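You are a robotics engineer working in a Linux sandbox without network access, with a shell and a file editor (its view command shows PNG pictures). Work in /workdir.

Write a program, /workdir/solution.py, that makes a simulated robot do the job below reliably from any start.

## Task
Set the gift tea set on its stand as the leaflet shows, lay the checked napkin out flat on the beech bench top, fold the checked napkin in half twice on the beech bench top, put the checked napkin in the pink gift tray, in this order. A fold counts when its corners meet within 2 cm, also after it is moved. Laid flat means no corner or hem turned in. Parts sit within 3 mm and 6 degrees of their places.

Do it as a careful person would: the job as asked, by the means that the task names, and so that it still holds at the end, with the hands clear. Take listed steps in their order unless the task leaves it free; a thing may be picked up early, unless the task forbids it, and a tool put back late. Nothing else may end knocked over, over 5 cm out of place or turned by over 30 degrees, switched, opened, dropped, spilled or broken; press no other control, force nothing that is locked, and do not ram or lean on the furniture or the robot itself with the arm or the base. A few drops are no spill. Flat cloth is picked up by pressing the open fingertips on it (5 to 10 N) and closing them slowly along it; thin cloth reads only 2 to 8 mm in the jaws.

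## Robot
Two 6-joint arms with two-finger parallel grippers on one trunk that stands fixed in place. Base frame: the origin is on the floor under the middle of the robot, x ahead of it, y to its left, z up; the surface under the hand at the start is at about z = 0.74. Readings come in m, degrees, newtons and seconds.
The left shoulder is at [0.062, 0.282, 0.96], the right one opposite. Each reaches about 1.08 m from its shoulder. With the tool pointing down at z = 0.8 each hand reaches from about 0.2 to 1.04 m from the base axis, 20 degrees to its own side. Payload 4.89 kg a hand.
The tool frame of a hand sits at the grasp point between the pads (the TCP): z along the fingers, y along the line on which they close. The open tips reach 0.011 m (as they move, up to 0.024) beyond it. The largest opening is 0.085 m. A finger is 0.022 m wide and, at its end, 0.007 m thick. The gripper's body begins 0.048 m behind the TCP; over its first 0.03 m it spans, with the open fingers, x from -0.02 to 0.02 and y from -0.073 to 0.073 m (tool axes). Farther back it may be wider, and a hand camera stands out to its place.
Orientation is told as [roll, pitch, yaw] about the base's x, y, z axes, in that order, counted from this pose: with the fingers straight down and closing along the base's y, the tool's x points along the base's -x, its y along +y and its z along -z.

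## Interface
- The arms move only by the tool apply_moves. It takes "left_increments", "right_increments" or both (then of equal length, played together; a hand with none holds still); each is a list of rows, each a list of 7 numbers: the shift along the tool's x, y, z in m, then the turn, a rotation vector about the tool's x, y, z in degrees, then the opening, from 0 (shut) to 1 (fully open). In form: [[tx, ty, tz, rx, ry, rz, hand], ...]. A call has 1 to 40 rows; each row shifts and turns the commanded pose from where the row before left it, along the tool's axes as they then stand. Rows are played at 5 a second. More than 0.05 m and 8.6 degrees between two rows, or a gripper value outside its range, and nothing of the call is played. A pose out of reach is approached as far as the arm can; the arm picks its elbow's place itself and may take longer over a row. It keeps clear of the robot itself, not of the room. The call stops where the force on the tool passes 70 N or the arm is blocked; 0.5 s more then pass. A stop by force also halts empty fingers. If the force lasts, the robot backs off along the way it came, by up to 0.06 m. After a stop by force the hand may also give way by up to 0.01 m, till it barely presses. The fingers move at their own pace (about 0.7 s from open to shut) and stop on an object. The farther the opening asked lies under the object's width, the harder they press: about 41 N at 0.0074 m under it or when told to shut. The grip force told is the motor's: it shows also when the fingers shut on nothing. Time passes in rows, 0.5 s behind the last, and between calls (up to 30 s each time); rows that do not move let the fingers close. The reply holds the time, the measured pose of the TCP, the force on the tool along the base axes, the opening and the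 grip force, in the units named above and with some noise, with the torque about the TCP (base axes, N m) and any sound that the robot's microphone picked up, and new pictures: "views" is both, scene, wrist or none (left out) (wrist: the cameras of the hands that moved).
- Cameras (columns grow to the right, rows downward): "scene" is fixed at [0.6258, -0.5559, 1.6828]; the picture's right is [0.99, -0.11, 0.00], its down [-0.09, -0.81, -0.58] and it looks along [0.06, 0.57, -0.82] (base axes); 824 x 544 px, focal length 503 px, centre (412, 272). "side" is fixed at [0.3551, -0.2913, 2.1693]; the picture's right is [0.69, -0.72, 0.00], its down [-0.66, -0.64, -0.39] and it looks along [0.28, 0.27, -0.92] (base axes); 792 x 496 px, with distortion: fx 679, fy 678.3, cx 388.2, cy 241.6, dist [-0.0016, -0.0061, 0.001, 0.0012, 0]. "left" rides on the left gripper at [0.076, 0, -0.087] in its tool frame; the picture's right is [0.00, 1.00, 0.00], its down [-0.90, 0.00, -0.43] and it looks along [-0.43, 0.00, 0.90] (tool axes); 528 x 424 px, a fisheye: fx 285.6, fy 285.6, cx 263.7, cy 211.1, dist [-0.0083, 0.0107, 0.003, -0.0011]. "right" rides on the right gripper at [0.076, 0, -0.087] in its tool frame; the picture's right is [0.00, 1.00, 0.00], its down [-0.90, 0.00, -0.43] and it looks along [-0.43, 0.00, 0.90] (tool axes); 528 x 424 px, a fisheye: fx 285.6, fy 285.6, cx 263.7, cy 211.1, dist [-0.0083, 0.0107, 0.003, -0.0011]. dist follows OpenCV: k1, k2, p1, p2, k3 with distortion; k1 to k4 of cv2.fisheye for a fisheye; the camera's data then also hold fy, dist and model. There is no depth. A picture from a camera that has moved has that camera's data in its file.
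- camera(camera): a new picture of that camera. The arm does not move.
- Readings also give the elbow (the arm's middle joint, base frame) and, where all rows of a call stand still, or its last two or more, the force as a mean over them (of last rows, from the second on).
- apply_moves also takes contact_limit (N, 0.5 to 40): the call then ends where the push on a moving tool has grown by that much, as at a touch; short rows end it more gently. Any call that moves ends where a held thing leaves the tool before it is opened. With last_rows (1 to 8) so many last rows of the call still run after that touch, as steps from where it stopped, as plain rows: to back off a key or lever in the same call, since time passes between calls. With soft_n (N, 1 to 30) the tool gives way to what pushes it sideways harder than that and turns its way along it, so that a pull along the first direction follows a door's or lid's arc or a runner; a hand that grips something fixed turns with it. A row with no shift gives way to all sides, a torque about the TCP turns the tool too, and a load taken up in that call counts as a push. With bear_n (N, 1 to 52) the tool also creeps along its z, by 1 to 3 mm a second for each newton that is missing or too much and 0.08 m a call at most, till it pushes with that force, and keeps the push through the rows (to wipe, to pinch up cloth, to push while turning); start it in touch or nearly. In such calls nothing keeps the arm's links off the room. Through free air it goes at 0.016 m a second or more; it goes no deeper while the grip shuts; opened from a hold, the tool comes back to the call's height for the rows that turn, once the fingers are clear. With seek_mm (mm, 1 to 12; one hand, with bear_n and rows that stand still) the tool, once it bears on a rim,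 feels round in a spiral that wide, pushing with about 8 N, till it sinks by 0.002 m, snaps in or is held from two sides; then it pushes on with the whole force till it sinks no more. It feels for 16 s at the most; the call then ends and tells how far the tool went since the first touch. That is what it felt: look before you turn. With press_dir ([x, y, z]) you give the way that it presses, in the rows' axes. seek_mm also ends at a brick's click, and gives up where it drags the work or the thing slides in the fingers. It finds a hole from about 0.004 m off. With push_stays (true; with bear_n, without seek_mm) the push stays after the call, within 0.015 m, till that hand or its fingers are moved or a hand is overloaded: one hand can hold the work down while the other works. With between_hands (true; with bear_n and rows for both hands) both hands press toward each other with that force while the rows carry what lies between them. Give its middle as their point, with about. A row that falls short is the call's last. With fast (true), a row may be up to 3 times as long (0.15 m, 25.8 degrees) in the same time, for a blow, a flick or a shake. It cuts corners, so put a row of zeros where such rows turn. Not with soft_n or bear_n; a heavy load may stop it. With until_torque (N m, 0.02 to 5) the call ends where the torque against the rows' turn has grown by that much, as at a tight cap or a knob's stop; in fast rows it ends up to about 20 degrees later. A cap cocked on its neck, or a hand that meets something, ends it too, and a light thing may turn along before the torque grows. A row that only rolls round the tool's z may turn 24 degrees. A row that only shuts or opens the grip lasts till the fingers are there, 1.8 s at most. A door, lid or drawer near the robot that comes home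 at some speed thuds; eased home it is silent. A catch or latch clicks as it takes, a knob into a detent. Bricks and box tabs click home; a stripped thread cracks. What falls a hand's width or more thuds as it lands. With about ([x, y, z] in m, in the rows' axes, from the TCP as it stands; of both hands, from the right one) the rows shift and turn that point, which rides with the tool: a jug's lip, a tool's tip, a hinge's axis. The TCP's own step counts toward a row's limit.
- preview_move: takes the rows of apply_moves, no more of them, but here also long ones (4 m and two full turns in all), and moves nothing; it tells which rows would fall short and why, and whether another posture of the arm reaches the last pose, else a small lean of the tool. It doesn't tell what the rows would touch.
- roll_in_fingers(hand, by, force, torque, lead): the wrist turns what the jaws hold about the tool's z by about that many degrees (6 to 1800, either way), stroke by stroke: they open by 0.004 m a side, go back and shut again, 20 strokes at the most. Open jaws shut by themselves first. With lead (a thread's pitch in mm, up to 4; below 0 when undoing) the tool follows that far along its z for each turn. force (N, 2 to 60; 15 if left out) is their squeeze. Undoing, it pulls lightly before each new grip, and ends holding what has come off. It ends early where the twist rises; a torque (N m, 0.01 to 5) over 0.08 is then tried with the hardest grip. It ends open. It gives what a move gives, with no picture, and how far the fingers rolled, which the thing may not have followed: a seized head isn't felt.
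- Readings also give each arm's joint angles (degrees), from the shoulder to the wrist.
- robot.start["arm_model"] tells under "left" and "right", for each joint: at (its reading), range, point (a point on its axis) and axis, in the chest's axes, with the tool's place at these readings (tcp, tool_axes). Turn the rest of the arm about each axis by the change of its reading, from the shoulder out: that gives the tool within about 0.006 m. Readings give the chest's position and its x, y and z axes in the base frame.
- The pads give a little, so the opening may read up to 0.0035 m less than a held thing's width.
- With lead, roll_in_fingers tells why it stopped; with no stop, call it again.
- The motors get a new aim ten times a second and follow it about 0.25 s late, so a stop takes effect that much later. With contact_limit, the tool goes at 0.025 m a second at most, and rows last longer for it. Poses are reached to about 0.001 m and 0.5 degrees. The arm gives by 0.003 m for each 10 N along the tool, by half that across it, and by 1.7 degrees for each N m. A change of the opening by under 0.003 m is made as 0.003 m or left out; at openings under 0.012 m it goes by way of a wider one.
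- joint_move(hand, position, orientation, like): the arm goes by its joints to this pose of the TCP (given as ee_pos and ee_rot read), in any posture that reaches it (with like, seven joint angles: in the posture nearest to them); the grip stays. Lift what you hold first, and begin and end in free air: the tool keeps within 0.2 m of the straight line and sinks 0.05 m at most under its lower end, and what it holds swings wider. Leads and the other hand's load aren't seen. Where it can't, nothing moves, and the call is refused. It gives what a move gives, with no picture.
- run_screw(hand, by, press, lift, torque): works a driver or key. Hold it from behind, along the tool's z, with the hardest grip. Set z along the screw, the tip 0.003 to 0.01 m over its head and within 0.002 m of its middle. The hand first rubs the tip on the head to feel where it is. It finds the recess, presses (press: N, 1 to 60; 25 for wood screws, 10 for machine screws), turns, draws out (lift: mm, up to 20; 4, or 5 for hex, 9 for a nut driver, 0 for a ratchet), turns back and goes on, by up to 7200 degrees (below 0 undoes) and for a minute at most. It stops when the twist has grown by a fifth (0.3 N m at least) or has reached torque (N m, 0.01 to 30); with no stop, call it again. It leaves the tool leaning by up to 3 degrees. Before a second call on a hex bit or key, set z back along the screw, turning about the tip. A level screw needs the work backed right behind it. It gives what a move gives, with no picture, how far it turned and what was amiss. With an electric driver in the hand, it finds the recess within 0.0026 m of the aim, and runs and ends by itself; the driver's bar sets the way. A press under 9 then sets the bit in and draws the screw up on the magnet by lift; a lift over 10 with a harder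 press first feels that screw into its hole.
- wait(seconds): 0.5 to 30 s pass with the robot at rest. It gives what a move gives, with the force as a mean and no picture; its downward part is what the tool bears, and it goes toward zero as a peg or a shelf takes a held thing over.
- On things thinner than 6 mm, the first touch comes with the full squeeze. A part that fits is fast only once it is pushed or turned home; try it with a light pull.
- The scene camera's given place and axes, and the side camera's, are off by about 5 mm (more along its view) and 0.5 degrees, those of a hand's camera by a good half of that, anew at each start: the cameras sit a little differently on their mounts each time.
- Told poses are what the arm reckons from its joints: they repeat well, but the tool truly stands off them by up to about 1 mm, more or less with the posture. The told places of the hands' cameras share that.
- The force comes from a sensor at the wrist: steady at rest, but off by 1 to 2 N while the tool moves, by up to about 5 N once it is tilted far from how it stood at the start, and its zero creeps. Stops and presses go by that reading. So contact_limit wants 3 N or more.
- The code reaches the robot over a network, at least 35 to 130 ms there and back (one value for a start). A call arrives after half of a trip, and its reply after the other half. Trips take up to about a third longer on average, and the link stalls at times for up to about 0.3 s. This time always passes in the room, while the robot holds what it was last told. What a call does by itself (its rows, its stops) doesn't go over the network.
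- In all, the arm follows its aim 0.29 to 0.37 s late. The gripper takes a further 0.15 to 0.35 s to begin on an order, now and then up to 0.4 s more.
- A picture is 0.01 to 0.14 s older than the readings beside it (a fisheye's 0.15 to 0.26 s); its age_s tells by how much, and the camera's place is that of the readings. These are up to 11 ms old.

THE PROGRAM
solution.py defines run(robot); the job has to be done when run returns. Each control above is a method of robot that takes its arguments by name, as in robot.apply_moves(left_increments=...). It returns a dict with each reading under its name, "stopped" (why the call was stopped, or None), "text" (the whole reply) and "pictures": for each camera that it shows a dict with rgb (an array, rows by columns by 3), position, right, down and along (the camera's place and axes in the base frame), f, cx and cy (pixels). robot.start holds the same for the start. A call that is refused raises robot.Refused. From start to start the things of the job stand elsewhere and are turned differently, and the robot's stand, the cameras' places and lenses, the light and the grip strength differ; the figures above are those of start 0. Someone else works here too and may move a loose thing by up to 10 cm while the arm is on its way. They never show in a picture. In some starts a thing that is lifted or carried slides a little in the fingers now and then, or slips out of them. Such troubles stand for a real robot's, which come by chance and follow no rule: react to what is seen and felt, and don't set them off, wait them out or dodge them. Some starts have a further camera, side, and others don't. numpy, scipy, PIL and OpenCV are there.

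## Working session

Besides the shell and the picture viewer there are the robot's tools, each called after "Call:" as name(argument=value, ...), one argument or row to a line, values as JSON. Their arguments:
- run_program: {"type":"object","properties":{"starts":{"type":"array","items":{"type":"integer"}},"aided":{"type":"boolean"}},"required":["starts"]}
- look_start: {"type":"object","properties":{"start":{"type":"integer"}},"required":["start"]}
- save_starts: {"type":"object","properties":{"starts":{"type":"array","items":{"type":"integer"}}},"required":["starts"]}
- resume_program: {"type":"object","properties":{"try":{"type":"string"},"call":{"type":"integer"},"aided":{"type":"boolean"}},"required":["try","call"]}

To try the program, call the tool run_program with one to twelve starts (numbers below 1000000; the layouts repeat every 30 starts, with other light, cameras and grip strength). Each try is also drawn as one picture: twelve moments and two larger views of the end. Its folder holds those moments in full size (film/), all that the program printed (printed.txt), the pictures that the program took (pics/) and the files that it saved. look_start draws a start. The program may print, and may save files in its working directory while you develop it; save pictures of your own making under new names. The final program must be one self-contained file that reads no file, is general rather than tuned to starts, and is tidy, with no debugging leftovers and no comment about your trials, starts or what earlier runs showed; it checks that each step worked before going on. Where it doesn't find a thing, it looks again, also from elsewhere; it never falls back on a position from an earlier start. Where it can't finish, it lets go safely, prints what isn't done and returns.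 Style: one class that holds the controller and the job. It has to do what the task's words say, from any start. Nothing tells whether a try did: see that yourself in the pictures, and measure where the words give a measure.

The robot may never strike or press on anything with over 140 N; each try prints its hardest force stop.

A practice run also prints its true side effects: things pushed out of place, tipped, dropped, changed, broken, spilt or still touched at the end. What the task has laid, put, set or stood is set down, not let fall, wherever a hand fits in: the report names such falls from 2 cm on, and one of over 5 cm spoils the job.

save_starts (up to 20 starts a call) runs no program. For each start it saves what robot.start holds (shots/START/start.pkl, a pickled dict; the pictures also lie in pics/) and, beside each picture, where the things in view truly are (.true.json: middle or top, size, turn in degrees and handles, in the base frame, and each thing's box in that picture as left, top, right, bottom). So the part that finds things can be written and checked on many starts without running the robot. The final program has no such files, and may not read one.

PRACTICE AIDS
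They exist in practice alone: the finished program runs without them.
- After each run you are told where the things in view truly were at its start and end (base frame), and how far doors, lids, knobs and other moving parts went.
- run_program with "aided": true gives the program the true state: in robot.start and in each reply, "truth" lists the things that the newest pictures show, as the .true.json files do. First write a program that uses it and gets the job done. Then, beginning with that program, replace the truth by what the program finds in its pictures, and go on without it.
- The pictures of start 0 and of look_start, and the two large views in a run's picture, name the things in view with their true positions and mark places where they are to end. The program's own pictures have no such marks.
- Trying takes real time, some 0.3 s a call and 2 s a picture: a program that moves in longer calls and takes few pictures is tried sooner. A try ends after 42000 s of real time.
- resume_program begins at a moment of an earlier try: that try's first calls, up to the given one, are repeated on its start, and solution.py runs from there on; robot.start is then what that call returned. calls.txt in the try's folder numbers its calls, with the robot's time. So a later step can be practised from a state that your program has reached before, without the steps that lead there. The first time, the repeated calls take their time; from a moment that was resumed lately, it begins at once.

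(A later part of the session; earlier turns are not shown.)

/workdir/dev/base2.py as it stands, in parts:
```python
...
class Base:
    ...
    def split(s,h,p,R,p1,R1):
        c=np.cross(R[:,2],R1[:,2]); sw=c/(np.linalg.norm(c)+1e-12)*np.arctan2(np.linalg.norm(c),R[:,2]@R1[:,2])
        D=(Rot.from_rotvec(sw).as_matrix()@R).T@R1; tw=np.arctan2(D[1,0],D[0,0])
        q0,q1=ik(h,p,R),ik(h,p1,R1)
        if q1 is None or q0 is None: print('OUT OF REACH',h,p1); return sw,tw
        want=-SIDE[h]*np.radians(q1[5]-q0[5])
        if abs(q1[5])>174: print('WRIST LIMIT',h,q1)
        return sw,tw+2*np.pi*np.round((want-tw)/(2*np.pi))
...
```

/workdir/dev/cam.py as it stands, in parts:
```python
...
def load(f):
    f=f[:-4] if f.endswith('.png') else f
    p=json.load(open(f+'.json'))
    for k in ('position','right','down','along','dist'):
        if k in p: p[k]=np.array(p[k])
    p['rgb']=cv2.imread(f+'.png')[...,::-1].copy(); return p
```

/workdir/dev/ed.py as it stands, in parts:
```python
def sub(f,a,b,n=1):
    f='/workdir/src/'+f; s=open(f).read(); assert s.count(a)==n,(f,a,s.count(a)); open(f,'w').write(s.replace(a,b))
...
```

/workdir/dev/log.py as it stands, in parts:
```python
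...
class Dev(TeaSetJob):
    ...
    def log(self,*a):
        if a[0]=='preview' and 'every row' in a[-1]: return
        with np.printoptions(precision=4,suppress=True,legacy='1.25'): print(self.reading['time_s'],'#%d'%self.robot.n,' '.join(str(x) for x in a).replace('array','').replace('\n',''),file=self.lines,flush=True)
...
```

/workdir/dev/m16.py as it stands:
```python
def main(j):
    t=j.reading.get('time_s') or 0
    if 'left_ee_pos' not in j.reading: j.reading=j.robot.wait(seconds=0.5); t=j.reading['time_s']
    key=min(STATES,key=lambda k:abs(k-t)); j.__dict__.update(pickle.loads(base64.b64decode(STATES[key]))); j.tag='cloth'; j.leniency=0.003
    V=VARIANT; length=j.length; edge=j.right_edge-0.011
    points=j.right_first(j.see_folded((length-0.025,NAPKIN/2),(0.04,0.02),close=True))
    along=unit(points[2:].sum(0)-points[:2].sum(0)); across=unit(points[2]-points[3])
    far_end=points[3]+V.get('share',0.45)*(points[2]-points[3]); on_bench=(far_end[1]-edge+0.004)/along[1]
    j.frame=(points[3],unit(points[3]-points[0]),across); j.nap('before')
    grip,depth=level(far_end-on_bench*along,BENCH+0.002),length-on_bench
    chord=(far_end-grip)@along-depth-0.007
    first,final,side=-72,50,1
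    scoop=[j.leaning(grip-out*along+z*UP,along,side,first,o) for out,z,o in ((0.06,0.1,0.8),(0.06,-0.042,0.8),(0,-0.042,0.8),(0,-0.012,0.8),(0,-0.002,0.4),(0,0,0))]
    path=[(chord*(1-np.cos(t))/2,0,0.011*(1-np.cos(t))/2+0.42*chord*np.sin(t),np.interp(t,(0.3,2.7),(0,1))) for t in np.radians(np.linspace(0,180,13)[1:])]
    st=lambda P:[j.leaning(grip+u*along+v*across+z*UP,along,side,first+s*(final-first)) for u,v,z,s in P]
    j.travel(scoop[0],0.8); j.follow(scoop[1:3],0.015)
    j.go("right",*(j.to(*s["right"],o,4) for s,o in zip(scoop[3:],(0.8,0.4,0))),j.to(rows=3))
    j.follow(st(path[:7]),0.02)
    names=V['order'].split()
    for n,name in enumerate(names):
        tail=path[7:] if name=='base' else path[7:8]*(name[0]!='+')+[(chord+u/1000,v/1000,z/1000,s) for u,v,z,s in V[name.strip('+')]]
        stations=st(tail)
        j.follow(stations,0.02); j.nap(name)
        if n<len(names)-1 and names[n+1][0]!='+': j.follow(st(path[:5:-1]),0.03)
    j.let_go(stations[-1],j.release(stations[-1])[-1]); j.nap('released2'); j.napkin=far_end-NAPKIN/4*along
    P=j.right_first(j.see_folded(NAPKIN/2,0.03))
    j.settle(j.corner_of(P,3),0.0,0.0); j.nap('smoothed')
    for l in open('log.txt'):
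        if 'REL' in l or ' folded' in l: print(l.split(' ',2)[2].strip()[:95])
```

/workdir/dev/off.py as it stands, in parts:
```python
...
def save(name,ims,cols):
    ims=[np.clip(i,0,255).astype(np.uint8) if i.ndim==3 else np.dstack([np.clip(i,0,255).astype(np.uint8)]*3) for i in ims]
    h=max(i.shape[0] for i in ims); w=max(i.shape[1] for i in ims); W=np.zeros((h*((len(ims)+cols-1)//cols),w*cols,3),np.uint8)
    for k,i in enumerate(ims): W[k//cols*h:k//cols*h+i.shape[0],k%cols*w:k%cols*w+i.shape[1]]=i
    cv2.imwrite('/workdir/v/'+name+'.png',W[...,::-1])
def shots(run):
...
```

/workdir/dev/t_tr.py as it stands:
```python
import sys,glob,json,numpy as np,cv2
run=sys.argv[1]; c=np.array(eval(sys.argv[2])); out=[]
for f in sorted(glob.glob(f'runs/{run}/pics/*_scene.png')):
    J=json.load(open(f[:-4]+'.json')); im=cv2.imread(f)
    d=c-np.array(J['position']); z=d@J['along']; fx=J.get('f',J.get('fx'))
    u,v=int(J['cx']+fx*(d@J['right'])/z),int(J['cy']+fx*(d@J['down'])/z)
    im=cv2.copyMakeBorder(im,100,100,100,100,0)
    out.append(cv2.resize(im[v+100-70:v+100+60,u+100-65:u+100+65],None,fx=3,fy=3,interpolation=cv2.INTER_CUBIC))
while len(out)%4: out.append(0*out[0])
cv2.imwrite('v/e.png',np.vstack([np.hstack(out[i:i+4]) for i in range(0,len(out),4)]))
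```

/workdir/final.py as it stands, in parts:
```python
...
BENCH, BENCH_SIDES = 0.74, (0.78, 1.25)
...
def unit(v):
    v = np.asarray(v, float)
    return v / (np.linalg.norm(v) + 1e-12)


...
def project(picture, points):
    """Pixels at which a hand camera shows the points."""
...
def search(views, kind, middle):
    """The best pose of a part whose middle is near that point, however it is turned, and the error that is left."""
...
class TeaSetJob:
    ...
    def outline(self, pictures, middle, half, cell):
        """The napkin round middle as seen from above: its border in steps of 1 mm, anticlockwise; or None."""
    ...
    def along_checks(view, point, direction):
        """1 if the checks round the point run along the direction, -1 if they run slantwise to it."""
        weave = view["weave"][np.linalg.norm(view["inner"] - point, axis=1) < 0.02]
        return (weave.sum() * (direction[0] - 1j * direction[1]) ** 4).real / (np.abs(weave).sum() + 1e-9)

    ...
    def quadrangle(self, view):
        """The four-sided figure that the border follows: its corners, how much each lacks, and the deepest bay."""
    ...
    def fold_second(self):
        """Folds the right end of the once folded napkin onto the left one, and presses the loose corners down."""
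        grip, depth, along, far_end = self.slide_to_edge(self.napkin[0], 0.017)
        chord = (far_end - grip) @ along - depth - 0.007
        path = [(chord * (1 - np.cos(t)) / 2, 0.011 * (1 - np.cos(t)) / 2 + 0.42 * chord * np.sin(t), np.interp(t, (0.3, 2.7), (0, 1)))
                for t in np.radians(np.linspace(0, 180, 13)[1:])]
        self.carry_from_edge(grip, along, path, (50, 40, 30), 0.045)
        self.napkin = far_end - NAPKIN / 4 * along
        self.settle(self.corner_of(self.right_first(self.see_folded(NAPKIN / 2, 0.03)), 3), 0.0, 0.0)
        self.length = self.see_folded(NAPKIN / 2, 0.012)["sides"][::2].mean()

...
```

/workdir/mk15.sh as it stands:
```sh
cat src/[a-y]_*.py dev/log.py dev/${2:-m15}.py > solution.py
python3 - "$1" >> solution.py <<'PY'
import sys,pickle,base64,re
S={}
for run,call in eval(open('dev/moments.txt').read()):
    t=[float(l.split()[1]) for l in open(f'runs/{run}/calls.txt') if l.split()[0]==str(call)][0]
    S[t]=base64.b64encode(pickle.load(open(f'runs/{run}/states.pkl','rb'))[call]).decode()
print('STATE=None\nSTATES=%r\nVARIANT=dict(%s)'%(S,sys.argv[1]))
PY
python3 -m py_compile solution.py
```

View /workdir/v/e.png

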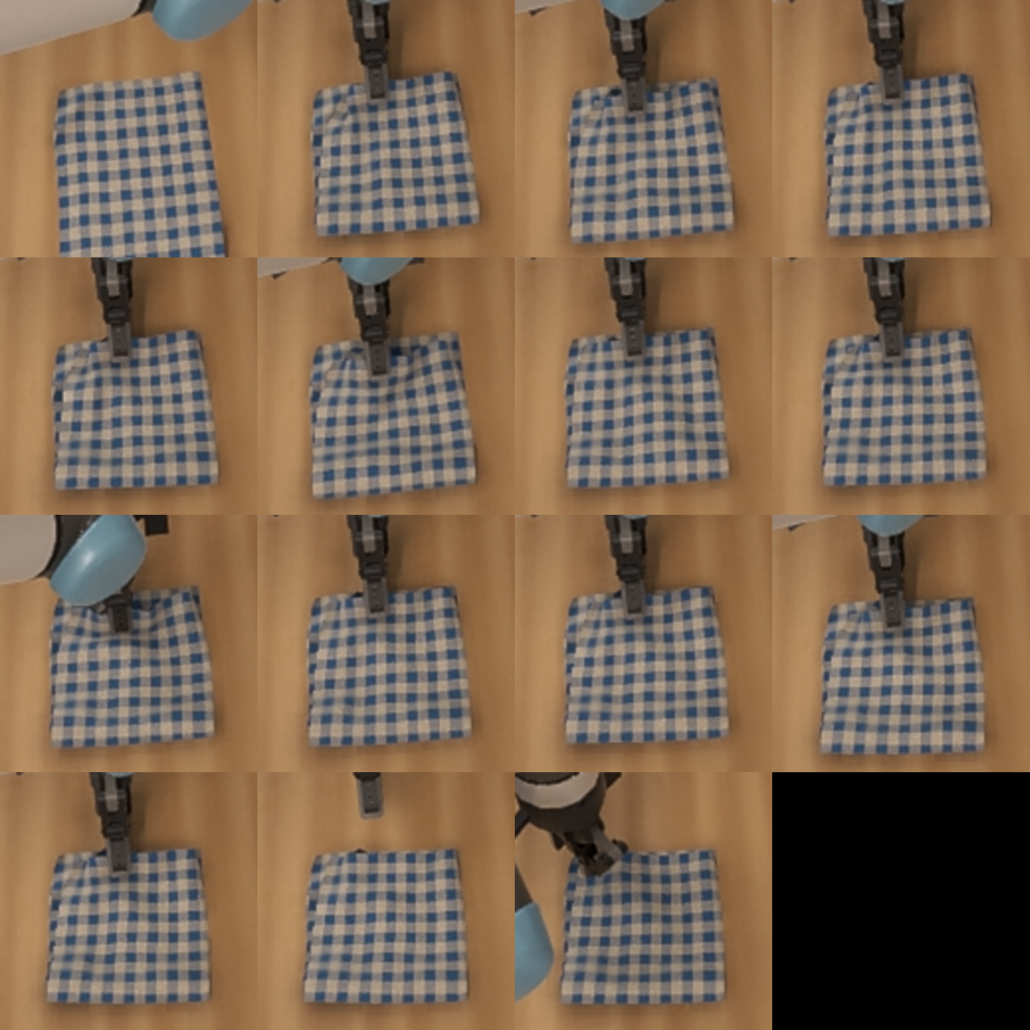

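```bash
cd /workdir; sh mk15.sh "share=0.45,order='P +PF Q +QF L +LF T +F P +PF Q +QF',T=[(-37,4,85,.86),(-17,7,64,.97),(-4,7,36,1)],P=[(-40,4,80,.75),(-22,7,55,.75),(-14,7,30,.75)],PF=[(-8,0,15,.85),(0,0,11,1)],Q=[(-45,4,78,.62),(-28,7,52,.6),(-22,7,30,.6)],QF=[(-14,0,16,.7),(0,0,11,1)],L=[(-50,4,60,.86),(-35,7,32,.97)],LF=[(-18,0,18,1),(0,0,11,1)],F=[(0,0,11,1)]" m16
```

```text
(no output)
```

Call:
resume_program(
  try="084_start137",
  call=666,
  aided=true,
)

```text
start 137: the program ran to its end; ended at 983 s after 78 calls; force stops 0; side effects: ts tray was pushed out of place; picture: runs/093_start137/film.png
truly, at the start (base frame, m): tea set stand middle [0.534, 0.408, 0.747], turned 62.0 degrees; gift teapot middle [0.779, 0.473, 0.777], turned -133.0 degrees; coiled teapot lid middle [0.752, 0.343, 0.759], turned -90.0 degrees; gift teacup middle [0.78, 0.287, 0.764], turned 13.0 degrees; gift teacup middle [0.724, 0.392, 0.764], turned -140.0 degrees; gift teacup middle [0.667, 0.483, 0.764], turned 175.0 degrees; gift teacup middle [0.685, 0.25, 0.752], turned 8.0 degrees; checked napkin middle [0.722, 0.061, 0.757], its own corners [[0.654, 0.036, 0.741], [0.774, 0.036, 0.741], [0.825, 0.091, 0.745], [0.631, 0.138, 0.741]], 28% lying open; beech bench top top [0.83, 0.295, 0.74], turned -90.0 degrees; tray top [0.594, -0.17, 0.744], turned -84.0 degrees; pink gift tray middle [0.594, -0.17, 0.751], turned -84.0 degrees; board of tea things middle [0.72, 0.395, 0.746], turned -90.0 degrees
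truly, at the end (base frame, m): tea set stand middle [0.534, 0.408, 0.747], turned 62.0 degrees; gift teapot middle [0.514, 0.423, 0.774], turned 62.0 degrees; coiled teapot lid middle [0.512, 0.419, 0.8], turned -21.0 degrees; gift teacup middle [0.596, 0.458, 0.761], turned 63.0 degrees; gift teacup middle [0.573, 0.415, 0.761], turned 61.0 degrees; gift teacup middle [0.551, 0.373, 0.761], turned 62.0 degrees; gift teacup middle [0.528, 0.331, 0.761], turned 62.0 degrees; checked napkin middle [0.591, -0.119, 0.744], its own corners [[0.544, -0.054, 0.752], [0.527, -0.052, 0.75], [0.523, -0.054, 0.741], [0.531, -0.066, 0.748]], 26% lying open; beech bench top top [0.83, 0.295, 0.74], turned -90.0 degrees; tray top [1.003, -0.195, 0.744], turned -90.0 degrees; board of tea things middle [0.72, 0.395, 0.746], turned -90.0 degrees
folded (([0.2658, 0.1445, 0.2668, 0.1522]), ([0.0048, 0.0004, 0.0087, 0.001 ]), ([0.0026, 0.002
REL before -289,9,-4 -6,6,10 -8,5,1 -292,15,-7 max 9 top 15
REL P -14,15,28 -7,7,10 -9,5,1 -19,19,35 max 38 top 50
REL +PF -5,12,9 -6,5,12 -10,3,1 -10,10,11 max 13 top 27
REL Q -22,13,37 -6,6,10 -10,4,1 -27,20,41 max 46 top 51
REL +QF -6,11,11 -7,5,12 -10,3,1 -10,10,13 max 14 top 33
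REL L -22,42,4 -7,6,10 -10,3,1 -28,33,21 max 41 top 51
REL +LF -3,42,12 11,8,11 7,6,1 -8,9,12 max 39 top 36
REL T 2,42,8 11,8,10 8,6,1 0,29,22 max 37 top 51
REL +F 1,42,10 12,7,10 9,6,1 -4,13,10 max 38 top 37
REL P 3,30,23 11,8,10 9,6,1 -9,25,35 max 43 top 50
REL +PF 9,34,12 15,8,10 11,6,1 -8,10,10 max 30 top 36
REL Q -4,30,40 14,9,10 11,6,1 -26,21,44 max 59 top 51
REL +QF 8,24,12 13,1,10 9,0,1 -11,8,15 max 27 top 33
REL released2 8,23,12 13,1,10 9,0,1 -6,9,15 max 26 top 40
folded (([0.1461, 0.1478, 0.1539, 0.1466]), ([0.0024, 0.0013, 0.0102, 0.0056]), ([0.0011, 0.001
REL smoothed 9,20,12 11,3,10 9,0,1 -2,7,8 max 24 top 34
```

```bash
cd /workdir; sed -i "s/fx=3,fy=3/fx=2,fy=2/" dev/t_tr.py; python3 dev/t_tr.py 093_start137 "[0.59,-0.14,0.77]"
```

```text
(no output)
```

View /workdir/v/e.png

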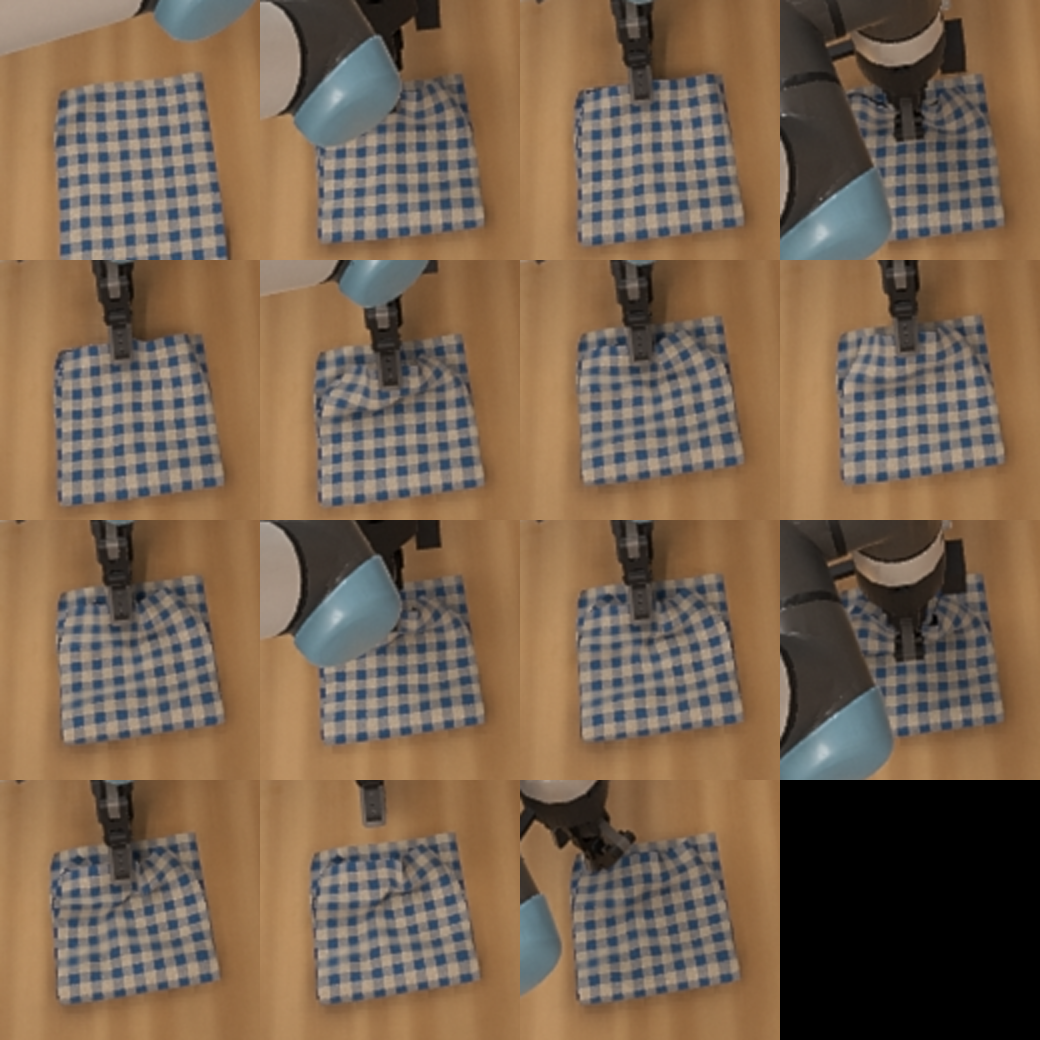

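```bash
cd /workdir; sed -i "s/np.interp(t,(0.3,2.7),(0,1)))/min(np.interp(t,(0.3,2.7),(0,1)),V.get('cap',1)))/" dev/m16.py; sh mk15.sh "share=0.44,cap=.7,order='N S N S R N',N=[(-40,0,80,.7),(-23,0,55,.7),(-15,0,30,.7),(-9,0,15,.8),(0,0,11,1)],S=[(-40,5,80,.7),(-23,10,55,.7),(-15,10,30,.7),(-9,0,15,.8),(0,0,11,1)],R=[(-40,-5,80,.7),(-23,-10,55,.7),(-15,-10,30,.7),(-9,0,15,.8),(0,0,11,1)]" m16
```

```text
(no output)
```

Call:
resume_program(
  try="084_start137",
  call=666,
  aided=true,
)

```text
start 137: the program ran to its end; ended at 980 s after 60 calls; force stops 0; side effects: ts tray was pushed out of place; picture: runs/094_start137/film.png
truly, at the start (base frame, m): tea set stand middle [0.534, 0.408, 0.747], turned 62.0 degrees; gift teapot middle [0.779, 0.473, 0.777], turned -133.0 degrees; coiled teapot lid middle [0.752, 0.343, 0.759], turned -90.0 degrees; gift teacup middle [0.78, 0.287, 0.764], turned 13.0 degrees; gift teacup middle [0.724, 0.392, 0.764], turned -140.0 degrees; gift teacup middle [0.667, 0.483, 0.764], turned 175.0 degrees; gift teacup middle [0.685, 0.25, 0.752], turned 8.0 degrees; checked napkin middle [0.722, 0.061, 0.757], its own corners [[0.654, 0.036, 0.741], [0.774, 0.036, 0.741], [0.825, 0.091, 0.745], [0.631, 0.138, 0.741]], 28% lying open; beech bench top top [0.83, 0.295, 0.74], turned -90.0 degrees; tray top [0.594, -0.17, 0.744], turned -84.0 degrees; pink gift tray middle [0.594, -0.17, 0.751], turned -84.0 degrees; board of tea things middle [0.72, 0.395, 0.746], turned -90.0 degrees
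truly, at the end (base frame, m): tea set stand middle [0.534, 0.408, 0.747], turned 62.0 degrees; gift teapot middle [0.514, 0.423, 0.774], turned 62.0 degrees; coiled teapot lid middle [0.512, 0.419, 0.8], turned -21.0 degrees; gift teacup middle [0.596, 0.458, 0.761], turned 63.0 degrees; gift teacup middle [0.573, 0.415, 0.761], turned 61.0 degrees; gift teacup middle [0.551, 0.373, 0.761], turned 62.0 degrees; gift teacup middle [0.528, 0.331, 0.761], turned 62.0 degrees; checked napkin middle [0.59, -0.091, 0.745], its own corners [[0.544, -0.018, 0.756], [0.533, -0.016, 0.751], [0.53, -0.019, 0.741], [0.533, -0.09, 0.775]], 26% lying open; beech bench top top [0.83, 0.295, 0.74], turned -90.0 degrees; tray top [1.003, -0.195, 0.744], turned -90.0 degrees; board of tea things middle [0.72, 0.395, 0.746], turned -90.0 degrees
folded (([0.2658, 0.1444, 0.2669, 0.1523]), ([0.0046, 0.0007, 0.0087, 0.0006]), ([0.0026, 0.002
REL before -289,9,-4 -6,6,10 -8,5,1 -292,15,-7 max 9 top 15
REL N -10,4,14 -5,7,11 -9,5,1 -11,8,14 max 13 top 30
REL S -1,15,14 -1,9,13 -4,5,1 -7,13,11 max 17 top 27
REL N -1,12,16 0,10,11 -3,7,1 -8,10,15 max 16 top 32
REL S 0,14,16 2,11,11 0,8,1 -8,12,13 max 16 top 31
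REL R -7,5,27 6,10,11 4,6,1 -10,10,22 max 29 top 36
REL N 6,25,20 24,16,11 22,12,1 -25,28,41 max 64 top 41
REL released2 42,21,19 47,9,10 44,6,1 -28,9,33 max 80 top 37
folded (([0.1445, 0.1477, 0.1543, 0.1456]), ([0.0015, 0.0016, 0.0112, 0.0045]), ([0.007, 0.007,
REL smoothed 45,20,16 47,9,11 44,6,1 -26,9,35 max 79 top 37
```

```bash
cd /workdir; python3 dev/t_tr.py 094_start137 "[0.59,-0.14,0.77]"
```

```text
(no output)
```

View /workdir/v/e.png

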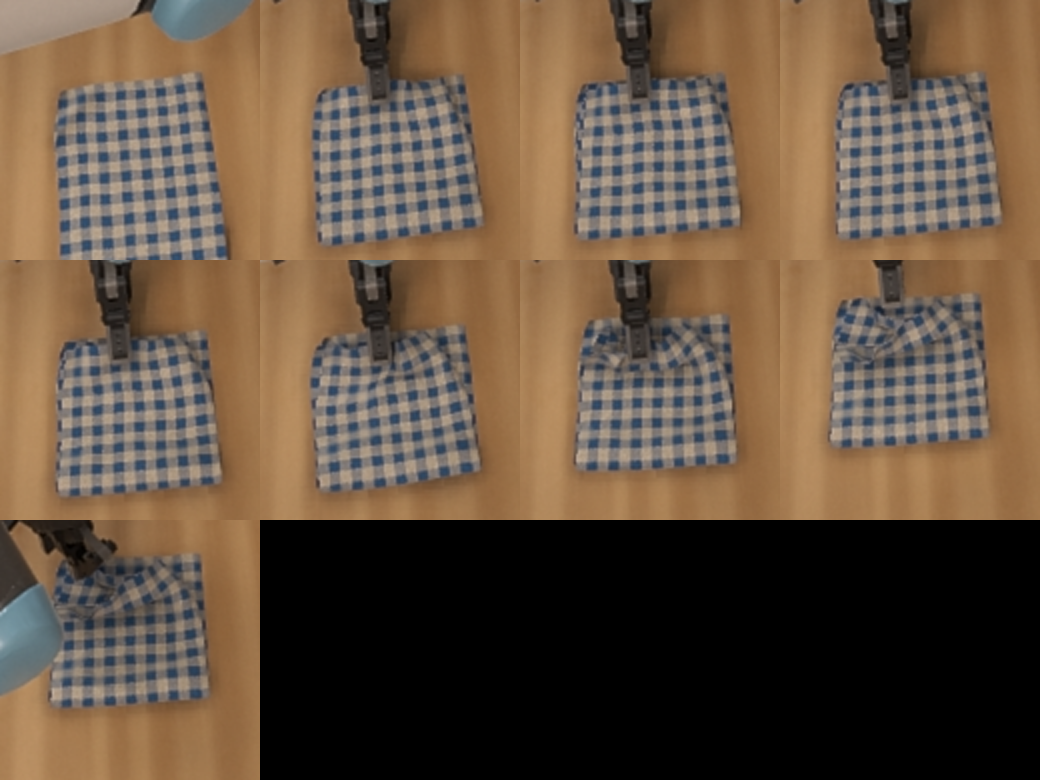

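```bash
cd /workdir; sh mk15.sh "share=0.44,cap=.7,order='S N S N',N=[(-38,0,82,.7),(-20,0,57,.7),(-10,0,35,.72),(-3,0,22,.82),(0,0,11,1)],S=[(-38,5,82,.7),(-20,10,57,.7),(-10,10,35,.72),(-3,4,22,.82),(0,0,11,1)]" m16
```

```text
(no output)
```

Call:
resume_program(
  try="084_start137",
  call=666,
  aided=true,
)

```text
start 137: the program ran to its end; ended at 965 s after 50 calls; force stops 0; side effects: ts tray was pushed out of place; picture: runs/095_start137/film.png
truly, at the start (base frame, m): tea set stand middle [0.534, 0.408, 0.747], turned 62.0 degrees; gift teapot middle [0.779, 0.473, 0.777], turned -133.0 degrees; coiled teapot lid middle [0.752, 0.343, 0.759], turned -90.0 degrees; gift teacup middle [0.78, 0.287, 0.764], turned 13.0 degrees; gift teacup middle [0.724, 0.392, 0.764], turned -140.0 degrees; gift teacup middle [0.667, 0.483, 0.764], turned 175.0 degrees; gift teacup middle [0.685, 0.25, 0.752], turned 8.0 degrees; checked napkin middle [0.722, 0.061, 0.757], its own corners [[0.654, 0.036, 0.741], [0.774, 0.036, 0.741], [0.825, 0.091, 0.745], [0.631, 0.138, 0.741]], 28% lying open; beech bench top top [0.83, 0.295, 0.74], turned -90.0 degrees; tray top [0.594, -0.17, 0.744], turned -84.0 degrees; pink gift tray middle [0.594, -0.17, 0.751], turned -84.0 degrees; board of tea things middle [0.72, 0.395, 0.746], turned -90.0 degrees
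truly, at the end (base frame, m): tea set stand middle [0.534, 0.408, 0.747], turned 62.0 degrees; gift teapot middle [0.514, 0.423, 0.774], turned 62.0 degrees; coiled teapot lid middle [0.512, 0.419, 0.8], turned -21.0 degrees; gift teacup middle [0.596, 0.458, 0.761], turned 63.0 degrees; gift teacup middle [0.573, 0.415, 0.761], turned 61.0 degrees; gift teacup middle [0.551, 0.373, 0.761], turned 62.0 degrees; gift teacup middle [0.528, 0.331, 0.761], turned 62.0 degrees; checked napkin middle [0.595, -0.132, 0.743], its own corners [[0.534, -0.061, 0.748], [0.532, -0.06, 0.748], [0.531, -0.065, 0.741], [0.532, -0.069, 0.748]], 27% lying open; beech bench top top [0.83, 0.295, 0.74], turned -90.0 degrees; tray top [1.003, -0.195, 0.744], turned -90.0 degrees; board of tea things middle [0.72, 0.395, 0.746], turned -90.0 degrees
folded (([0.2655, 0.1445, 0.267 , 0.1522]), ([0.0048, 0.0004, 0.0089, 0.001 ]), ([0.0026, 0.002
REL before -289,10,-4 -6,6,10 -8,5,1 -292,16,-7 max 9 top 15
REL S -4,13,11 -6,6,12 -9,4,1 -9,10,11 max 14 top 26
REL N -2,8,12 -2,7,11 -6,5,1 -7,9,13 max 13 top 31
REL S 0,10,10 0,8,10 -4,6,1 -8,9,13 max 13 top 28
REL N 2,11,12 1,10,10 -1,7,1 -5,11,13 max 13 top 29
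REL released2 2,10,10 2,9,10 -1,7,1 -4,9,11 max 11 top 26
folded (([0.1461, 0.1484, 0.1522, 0.1472]), ([0.0014, 0.0018, 0.0084, 0.0051]), ([0.0013, 0.001
REL smoothed 2,10,8 3,8,8 -1,7,1 -5,8,8 max 9 top 24
```

```bash
cd /workdir; python3 dev/t_tr.py 095_start137 "[0.59,-0.14,0.77]"
```

```text
(no output)
```

View /workdir/v/e.png

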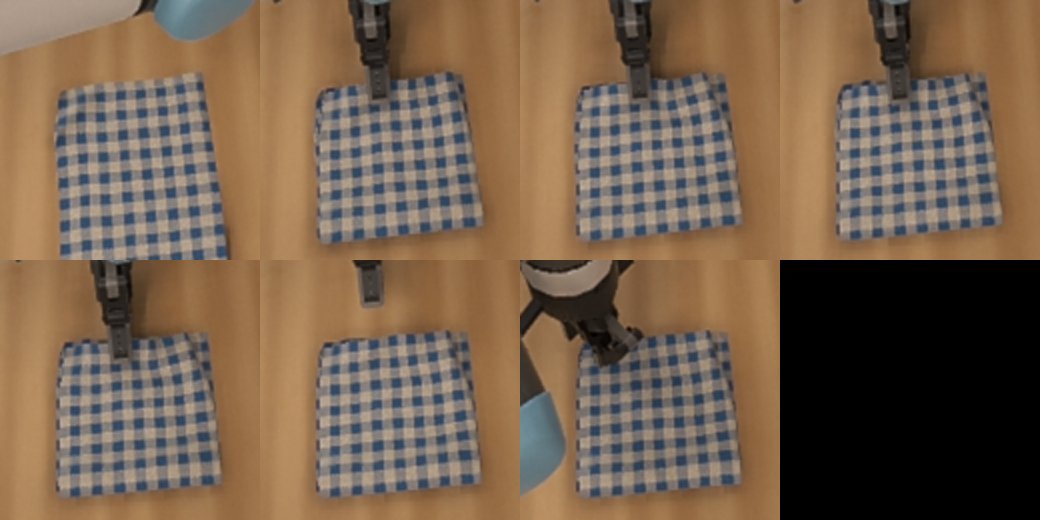

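```bash
cd /workdir; cat dev/ed.py dev/off.py | head -50; python3 - <<'E'
exec(open('dev/ed.py').read())
sub(G,'''        """Folds the right end of the once folded napkin onto the left one, and presses the loose corners down."""''','''        """Folds the right end of the once folded napkin onto the left one, and presses the loose corners down.

        The hand leans over only when it is low: till then the bend in the cloth keeps the corners from drooping."""''')
sub(G,'''        path = [(chord * (1 - np.cos(t)) / 2, 0.011 * (1 - np.cos(t)) / 2 + 0.42 * chord * np.sin(t), np.interp(t, (0.3, 2.7), (0, 1)))
                for t in np.radians(np.linspace(0, 180, 13)[1:])]
''','''        path = [(chord * (1 - np.cos(t)) / 2, 0.011 * (1 - np.cos(t)) / 2 + 0.42 * chord * np.sin(t), np.interp(t, (0.3, 2), (0, 0.7)))
                for t in np.radians(np.arange(15, 140, 15))]
        path += [(chord - 0.02, 0.057, 0.7), (chord - 0.01, 0.035, 0.72), (chord - 0.003, 0.022, 0.82), (chord, 0.011, 1)]
''')
E
grep -n "def plan_view" -A22 src/c_scene.py; grep -n "def cloth_mask" -A25 src/c_scene.py; grep -n "def tones" -A8 src/*.py
```

```text
def sub(f,a,b,n=1):
    f='/workdir/src/'+f; s=open(f).read(); assert s.count(a)==n,(f,a,s.count(a)); open(f,'w').write(s.replace(a,b))
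A,M,B,C,D,E,F,G,H='a_head.py a_model.py b_motion.py c_scene.py d_tea.py e_tray.py f_cloth.py g_fold.py h_job.py'.split()
import pickle,sys,glob,json
src=''.join(open(f).read() for f in sorted(glob.glob('/workdir/src/[a-y]_*.py')))
exec(compile(src,'all','exec'))
class Fake:
    def __init__(s,start): s.start=start
def job(i): return TeaSetJob(Fake(pickle.load(open(f'/workdir/shots/{i}/start.pkl','rb'))))
def save(name,ims,cols):
    ims=[np.clip(i,0,255).astype(np.uint8) if i.ndim==3 else np.dstack([np.clip(i,0,255).astype(np.uint8)]*3) for i in ims]
    h=max(i.shape[0] for i in ims); w=max(i.shape[1] for i in ims); W=np.zeros((h*((len(ims)+cols-1)//cols),w*cols,3),np.uint8)
    for k,i in enumerate(ims): W[k//cols*h:k//cols*h+i.shape[0],k%cols*w:k%cols*w+i.shape[1]]=i
    cv2.imwrite('/workdir/v/'+name+'.png',W[...,::-1])
def shots(run):
    S=pickle.load(open(f'/workdir/runs/{run}/shots.pkl','rb')); j=TeaSetJob(Fake(S[0]['reading'])); out=[]
    for s in S:
        j.reading=s['reading']; j.mount[s['hand']]=s['mount'] if not isinstance(s['mount'],tuple) else j.mount[s['hand']]; j.balance[s['hand']]=s.get('balance',np.ones(3,np.float32)); raw={**s['raw'],'rgb':cv2.imdecode(s['raw']['rgb'],1)}
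        p=j.develop(s['hand'],raw); p.update(tag=s['tag'],truth=s['truth'],by=s.get('by'),reading=s['reading']); p['told']=np.array(raw['position']); out.append(p)
        if len(out)==4 and isinstance(s['mount'],tuple):
            for h in SIDE:
                if [q for q in out if q['hand']==h]: j.calibrate([q for q in out if q['hand']==h])
    return j,out
R21=['021_start%d'%i for i in (0,3,4,7,8,11,19,24,25,22)]
def target(p,D=0.165): t,A=p['tool']; return t+A@(CAMERA+D*np.array([-0.259,0,0.966]))
def crop(p,c,r=50,s=2):
    u,v=project(p,np.array(c,float)); return cv2.resize(cv2.getRectSubPix(p['rgb'],(2*r,2*r),(float(u),float(v))),None,fx=s,fy=s,interpolation=cv2.INTER_CUBIC)
142:    def cloth_mask(image, where, cell):
143-        """The napkin: what is paler than beech close to blue checks."""
144-        blue, green, _ = tones(image, 0.7)
145-        bluer = cv2.morphologyEx(blue, cv2.MORPH_TOPHAT, np.ones((2 * int(0.008 / cell) + 1,) * 2))
146-        checks = grown(where & (blue > 0.68) & (bluer > 0.15) & (green > -0.15), 0.013 / cell)
147-        mask = where & checks & (blue > 0.27) & (green > -0.11)
148-        found = blobs(grown(grown(mask, 1), -1), 0.0012 / cell ** 2)
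149-        if not found:
150-            return np.zeros_like(where)
151-        outlines, _ = cv2.findContours(found[0].astype(np.uint8), cv2.RETR_EXTERNAL, cv2.CHAIN_APPROX_NONE)
152-        return cv2.fillPoly(np.zeros(mask.shape, np.uint8), outlines, 1) > 0
src/a_head.py:93:def tones(image, blur=0.7):
src/a_head.py-94-    """Blueness, greenness and brightness of an image in which the beech is grey."""
src/a_head.py-95-    red, green, blue = np.log(cv2.GaussianBlur(image, (0, 0), blur) + 4).transpose(2, 0, 1)
src/a_head.py-96-    return blue - red, green - red - 0.45 * (blue - red), green
src/a_head.py-97-
src/a_head.py-98-
src/a_head.py-99-def grown(mask, cells):
src/a_head.py-100-    """The mask grown, or below zero shrunk, by so many cells."""
src/a_head.py-101-    size = 2 * int(round(abs(cells))) + 1
```

```bash
cd /workdir; grep -n "def plan_view" -A22 src/*.py | cut -d- -f3- ; grep -n "def sample\|def project" -A12 src/a_head.py | cut -d- -f2-; sed -n 1,40p src/a_head.py; grep -n "NAP\|close\|folded\|area\|TROUBLE" runs/084_start136/log.txt | grep -v shot | cut -c1-210 | head -30
```

```text
src/b_motion.py:270:    def plan_view(pictures, low, high, cell, z=BENCH):
        """The plane at height z as seen from straight above: colours, what was seen, and the cells' places."""
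        x, y = np.meshgrid(np.arange(low[0], high[0], cell), np.arange(low[1], high[1], cell), indexing="ij")
        places = np.stack([x, y, np.full_like(x, z)], -1)
        image, best = np.ones(places.shape, np.float32), np.zeros(x.shape)
        for picture in pictures:
            u, v = project(picture, places).astype(np.float32).transpose(2, 0, 1)
            rays = picture["position"] - places
            steep = rays[..., 2] / (rays ** 2).sum(-1) * cv2.remap(picture["seen"], u, v, cv2.INTER_NEAREST)
            better = steep > best
            image[better] = cv2.remap(picture["rgb"], u, v, cv2.INTER_LINEAR, borderMode=cv2.BORDER_REPLICATE)[better]
            best = np.maximum(best, steep)
        return image, best > 0, places
83:def project(picture, points):
    """Pixels at which a hand camera shows the points."""
    q = (points - picture["position"]) @ picture["axes"]
    r = np.hypot(q[..., 0], q[..., 1]) + 1e-12
    t = np.arctan2(r, q[..., 2])
    k, t2 = picture["dist"], t * t
    scale = t * (1 + t2 * (k[0] + t2 * (k[1] + t2 * (k[2] + t2 * k[3])))) / r
    return q[..., :2] * scale[..., None] * picture["focal"] + picture["centre"]


def tones(image, blur=0.7):
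    """Blueness, greenness and brightness of an image in which the beech is grey."""
    red, green, blue = np.log(cv2.GaussianBlur(image, (0, 0), blur) + 4).transpose(2, 0, 1)
"""Sets the gift tea set on its stand, then lays out, folds and trays the checked napkin."""
import contextlib
import functools
import itertools

import cv2
import numpy as np
from scipy.ndimage import gaussian_filter1d, map_coordinates
from scipy.optimize import least_squares, minimize
from scipy.spatial.transform import Rotation

UP = np.array([0.0, 0.0, 1.0])
SIDE = {"left": 1, "right": -1}
OTHER = {"left": "right", "right": "left"}

# The robot: lengths in m, openings as fractions of the widest one.
JAWS = 0.085
TIP = 0.024
CAMERA = np.array([0.076, 0.0, -0.087])
JOINT_LOW = np.array([-165, -42, 16, -60, 22, -170])
JOINT_HIGH = np.array([165, 105, 154, 265, 158, 170])
LINK_RADII = np.array([0.06, 0.06, 0.05, 0.05, 0.05, 0.045, 0.035, 0.035, 0.02])
PAD_EDGES = np.array([[[12.4, 42.6, -21.3], [12.4, 42.6, 1.7]], [[8.9, 43.1, 10.7], [8.9, 47.6, 10.7]],
                      [[-4.6, 42.6, 10.7], [6.4, 42.6, 10.7]]]) / 1000

# The things of the job: half length, half width and height.
BENCH, BENCH_SIDES = 0.74, (0.78, 1.25)
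STAND = (0.1, 0.058, 0.014)
BOARD = (0.115, 0.07, 0.013)
TRAY = (0.11, 0.11, 0.022)
LEAFLET = (0.21, 0.097, 0.265)
NAPKIN = 0.297
SEATS = np.array([[0.0, 0.0245], [-0.072, -0.0315], [-0.024, -0.0315], [0.024, -0.0315], [0.072, -0.0315]])
SEAT_RADII = np.array([0.0194, 0.0157, 0.0157, 0.0157, 0.0157])

# The length of cloth that a pinch gathers, and how much of it unrolls beyond the fingers when they let go.
GATHER = 0.036
UNROLL = {"left": 0.0185, "right": 0.023}

# Sideways shifts for looking again, and the seconds after which to give up.
171:494.3 #369 area 0.278 (([0.0201, 0.0804, 0.002 , 0.1287]), 0.0909, ([0.2739, 0.1746, 0.2179, 0.3017]))
181:532.3 #393 TROUBLE Trouble('a pinch came up empty')
183:549.4 #408 area 0.341 (([0.0391, 0.008 , 0.009 , 0.0219]), 0.0808, ([0.2978, 0.1046, 0.177 , 0.2276]))
193:604.6 #449 area 0.945 (([0.0011, 0.0032, 0.0064, 0.0118]), 0.0017, ([0.2909, 0.2884, 0.2917, 0.2928]))
198:640.3 #475 close [[ 0.3903  0.1318  0.742 ] [ 0.3941 -0.1561  0.742 ] [ 0.6856 -0.1647  0.742 ] [ 0.6838  0.1312  0.742 ]] [0.002  0.0012 0.0114 0.0126] [0.288  0.2917 0.2959 0.2935]
199:640.3 #476 NAP close [[393, 136, 1], [394, -156, 1], [679, -157, 2], [680, 121, 1]] [278, 285, 287, 292, 398, 409] 0.97
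201:640.3 #477 NAP flat [[393, 136, 1], [394, -156, 1], [679, -157, 2], [680, 121, 1]] [278, 285, 287, 292, 398, 409] 0.97
208:655.9 #488 NAP pinched [[398, 137, 1], [399, -155, 1], [664, -143, 15], [666, 108, 11]] [251, 266, 270, 292, 375, 386] 0.96
213:660.7 #493 NAP aim [[384, 136, 1], [404, -155, 1], [458, -137, 70], [448, 106, 68]] [89, 97, 243, 273, 291, 292] 0.52
215:662.6 #496 NAP landed [[382, 136, 1], [404, -155, 1], [424, -136, 16], [412, 108, 13]] [31, 43, 244, 263, 276, 292] 0.51
216:667.2 #499 NAP released [[382, 136, 1], [404, -155, 1], [412, -149, 3], [413, 113, 14]] [10, 41, 262, 268, 287, 292] 0.51
218:673.6 #504 folded (([0.2969, 0.1479, 0.2898, 0.1454]), ([0.0031, 0.001 , 0.0005, 0.0017]), ([0.0012, 0.0012, 0.0012, 0.0012]))
219:699.4 #521 NAP settled [[387, 132, 1], [408, -152, 1], [413, -149, 2], [412, 113, 14]] [6, 34, 262, 265, 282, 285] 0.5
224:712.5 #533 folded (([0.2972, 0.1494, 0.2952, 0.1454]), ([0.0019, 0.0003, 0.0101, 0.0083]), ([0.0024, 0.0024, 0.0024, 0.0024]))
226:720.6 #538 folded (([0.2965, 0.15  , 0.2955, 0.1449]), ([0.0018, 0.0002, 0.0107, 0.0073]), ([0.0026, 0.0026, 0.0026, 0.0026]))
228:720.6 #539 NAP before [[387, 132, 1], [408, -152, 1], [413, -149, 2], [412, 113, 14]] [6, 34, 262, 265, 282, 285] 0.5
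233:748.0 #557 folded (([0.2658, 0.1499, 0.2685, 0.1426]), ([0.0004, 0.0011, 0.0087, 0.0017]), ([0.0023, 0.0023, 0.0023, 0.0023]))
235:748.0 #558 NAP before [[397, -118, 2], [398, -404, -5], [403, -401, -2], [422, -139, 14]] [7, 35, 263, 267, 283, 286] 0.5
239:770.5 #568 NAP arc [[397, -119, 1], [397, -125, 5], [407, -118, 7], [425, -143, 8]] [7, 12, 12, 31, 33, 38] 0.26
241:774.0 #571 NAP released2 [[397, -119, 1], [392, -126, 6], [401, -119, 6], [426, -144, 4]] [6, 10, 11, 35, 38, 39] 0.26
244:777.4 #574 folded (([0.15  , 0.1459, 0.1456, 0.1508]), ([0.0039, 0.0016, 0.0064, 0.0027]), ([0.0016, 0.0016, 0.0016, 0.0016]))
245:787.2 #582 NAP smoothed [[397, -119, 1], [392, -126, 5], [400, -119, 5], [426, -144, 4]] [5, 9, 11, 36, 38, 38] 0.26
248:790.3 #585 folded (([0.1502, 0.146 , 0.145 , 0.1501]), ([0.0041, 0.0016, 0.0072, 0.0021]), ([0.0017, 0.0017, 0.0017, 0.0017]))
250:792.3 #588 folded (([0.15  , 0.1459, 0.1453, 0.1502]), ([0.004 , 0.0015, 0.0069, 0.0026]), ([0.0016, 0.0016, 0.0016, 0.0016]))
252:792.3 #589 NAP slid [[397, -119, 1], [392, -126, 5], [400, -119, 5], [426, -144, 4]] [5, 9, 11, 36, 38, 38] 0.26
255:808.5 #599 folded (([0.1124, 0.1489, 0.1091, 0.1477]), ([0.0005, 0.0045, 0.0056, 0.0023]), ([0.0015, 0.0015, 0.0015, 0.0015]))
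257:808.5 #600 NAP slid [[320, -272, 1], [314, -280, 5], [322, -273, 5], [349, -298, 3]] [5, 11, 11, 37, 39, 39] 0.27
264:845.1 #620 folded (([0.1136, 0.1489, 0.1093, 0.1481]), ([0.0004, 0.0066, 0.0058, 0.0018]), ([0.002, 0.002, 0.002, 0.002]))
266:845.1 #621 NAP slid [[320, -272, 1], [314, -280, 5], [322, -273, 5], [349, -298, 3]] [5, 11, 11, 37, 39, 39] 0.27
270:868.9 #631 NAP arc [[322, -192, 5], [318, -186, 5], [322, -189, 5], [352, -170, 6]] [3, 5, 7, 36, 37, 38] 0.24
```

```bash
cd /workdir; cat > dev/t_flap.py <<'E'
exec(open('dev/off.py').read())
import re
D=[]
for d in sorted(sum((glob.glob(f'runs/{r}_start*') for r in ('074','075','077','084')),[])):
    L=open(d+'/log.txt').read().splitlines(); todo=[]; state=None
    for n,l in enumerate(L):
        m=re.search(r'NAP (\w+) (\[\[.*?\]\])',l)
        if m:
            C=np.array(eval(m[2]))
            if m[1]=='flat': F=C
            if m[1]=='released': Rl=C
            if m[1]=='settled':
                top=np.argsort(-np.linalg.norm(C-F,axis=1))[:2]
                ks=[int(x.split()[3]) for x in L[n+1:n+6] if ' shot ' in x and 'see_closely' in x][:2]
                if len(ks)==2: todo.append((ks,C,top,Rl))
    if not todo: continue
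    j,P=shots(d[5:]); S=pickle.load(open(d+'/states.pkl','rb')); st=pickle.loads(S[max(S)]); j.front,j.right_edge=st['front'],st['right_edge']
    for ks,C,top,Rl in todo:
        C=C/1000+[0,0,BENCH]; Rl=Rl/1000+[0,0,BENCH]; pics=[P[k] for k in ks]
        mid=np.array(pics[0]['truth']['checked napkin'][0]['centre'])
        view=j.outline(pics,mid,0.25,0.0008); shape=j.quadrangle(view)
        if not shape: continue
        for t in top:
            Q=shape['points']; i=np.linalg.norm(Q-C[t],axis=1).argmin()
            a,b=sorted((Q[i-1]-Q[i],Q[(i+1)%4]-Q[i]),key=lambda e:-np.linalg.norm(e)); a,b=unit(a),unit(b)
            g=np.arange(-0.008,0.072,0.0005); pl=Q[i]+g[None,:,None]*a+g[:,None,None]*b
            p=min(pics,key=lambda p:np.linalg.norm(p['position']-Q[i])); u,v=project(p,pl).astype(np.float32).transpose(2,0,1)
            im=cv2.remap(p['rgb'],u,v,cv2.INTER_CUBIC)
            lo=min((k for k in range(4) if k not in top),key=lambda k:np.linalg.norm(C[k]-C[t]))
            f=lambda c:np.array([(c-Q[i])@a,(c-Q[i])@b,c[2]-BENCH])*1000
            D.append(dict(run=d[5:8]+'_'+d[14:],im=im,top=f(C[t]),low=f(C[lo]),rel=f(Rl[t])-f(Rl[lo]),lack=shape['lack'][i],pic={k:p[k] for k in p if k not in('truth','reading')},Q=Q,i=i,
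                 checks=[j.along_checks(view,Q[i]+r*(a+b),a) for r in (0.018,0.025)]))
pickle.dump(D,open('dev/flap.pkl','wb')); print(len(D))
E
OMP_NUM_THREADS=1 python3 dev/t_flap.py; cat > dev/t_flap2.py <<'E'
exec(open('dev/off.py').read())
D=pickle.load(open('dev/flap.pkl','rb')); D.sort(key=lambda d:-np.hypot(*d['top'][:2])); ims=[]
for d in D[:30]+D[30::6][:10]:
    im=np.clip(d['im']*170/np.percentile(d['im'],80),0,255).astype(np.uint8).copy()
    for k,c in (('top',(255,0,0)),('low',(0,255,0))): cv2.circle(im,tuple(int(x) for x in (d[k][:2]+8)*2),2,c,-1)
    cv2.putText(im,'%s z%d %.2f'%(d['run'],d['top'][2],d['checks'][0]),(0,10),0,0.4,(0,0,0),1); ims.append(im)
save('e',ims,8)
print([(round(np.hypot(*d['top'][:2])),round(d['checks'][0],2)) for d in D])
E
python3 dev/t_flap2.py
```

```text
124
[(53, np.float64(0.06)), (48, np.float64(0.17)), (48, np.float64(0.28)), (42, np.float64(0.1)), (42, np.float64(0.25)), (38, np.float64(0.24)), (29, np.float64(0.29)), (29, np.float64(0.23)), (27, np.float64(0.16)), (24, np.float64(0.06)), (22, np.float64(0.32)), (22, np.float64(0.22)), (21, np.float64(0.08)), (21, np.float64(0.28)), (21, np.float64(0.03)), (21, np.float64(0.25)), (20, np.float64(0.15)), (19, np.float64(0.2)), (19, np.float64(0.23)), (19, np.float64(0.22)), (19, np.float64(0.24)), (18, np.float64(0.23)), (18, np.float64(0.31)), (18, np.float64(0.26)), (18, np.float64(0.29)), (18, np.float64(0.34)), (18, np.float64(0.13)), (18, np.float64(0.09)), (17, np.float64(0.2)), (16, np.float64(0.25)), (16, np.float64(0.18)), (16, np.float64(0.25)), (16, np.float64(0.34)), (16, np.float64(0.07)), (16, np.float64(0.11)), (15, np.float64(0.24)), (15, np.float64(0.3)), (15, np.float64(0.29)), (15, np.float64(0.21)), (15, np.float64(0.25)), (15, np.float64(0.25)), (15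, np.float64(0.32)), (15, np.float64(0.14)), (14, np.float64(0.05)), (14, np.float64(0.24)), (14, np.float64(0.26)), (14, np.float64(0.18)), (14, np.float64(0.36)), (14, np.float64(0.27)), (14, np.float64(0.12)), (14, np.float64(0.25)), (13, np.float64(0.26)), (13, np.float64(-0.09)), (13, np.float64(0.15)), (13, np.float64(0.27)), (13, np.float64(0.3)), (13, np.float64(0.31)), (13, np.float64(0.29)), (13, np.float64(0.29)), (13, np.float64(0.16)), (13, np.float64(0.13)), (13, np.float64(0.29)), (13, np.float64(0.26)), (13, np.float64(0.23)), (12, np.float64(0.15)), (12, np.float64(0.3)), (12, np.float64(0.32)), (12, np.float64(0.25)), (12, np.float64(0.27)), (12, np.float64(0.26)), (12, np.float64(0.29)), (12, np.float64(0.31)), (12, np.float64(0.28)), (11, np.float64(0.27)), (11, np.float64(0.3)), (11, np.float64(0.3)), (11, np.float64(0.28)), (11, np.float64(0.34)), (11, np.float64(0.34)), (11, np.float64(0.26)), (11, np.float64(0.25)), (11, np.float64(0.27)), (11, np.float64(0.31)), (11, np.float64(0.19)), (10, np.float64(0.31)), (10, np.float64(0.14)), (10, np.float64(0.19)), (10, np.float64(0.32)), (10, np.float64(0.32)), (10, np.float64(0.33)), (10, np.float64(0.29)), (10, np.float64(0.3)), (10, np.float64(0.3)), (10, np.float64(0.33)), (10, np.float64(0.32)), (10, np.float64(0.29)), (10, np.float64(0.28)), (10, np.float64(0.28)), (9, np.float64(0.29)), (9, np.float64(0.1)), (9, np.float64(0.35)), (9, np.float64(0.26)), (9, np.float64(0.19)), (9, np.float64(0.34)), (9, np.float64(0.33)), (9, np.float64(0.3)), (9, np.float64(0.18)), (9, np.float64(0.2)), (9, np.float64(0.22)), (8, np.float64(0.3)), (8, np.float64(0.29)), (8, np.float64(0.29)), (8, np.float64(0.34)), (8, np.float64(0.28)), (8, np.float64(0.35)), (8, np.float64(0.28)), (8, np.float64(0.34)), (8, np.float64(0.31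)), (8, np.float64(0.37)), (8, np.float64(0.19)), (7, np.float64(0.33)), (6, np.float64(0.31)), (6, np.float64(0.36)), (5, np.float64(0.33))]
```

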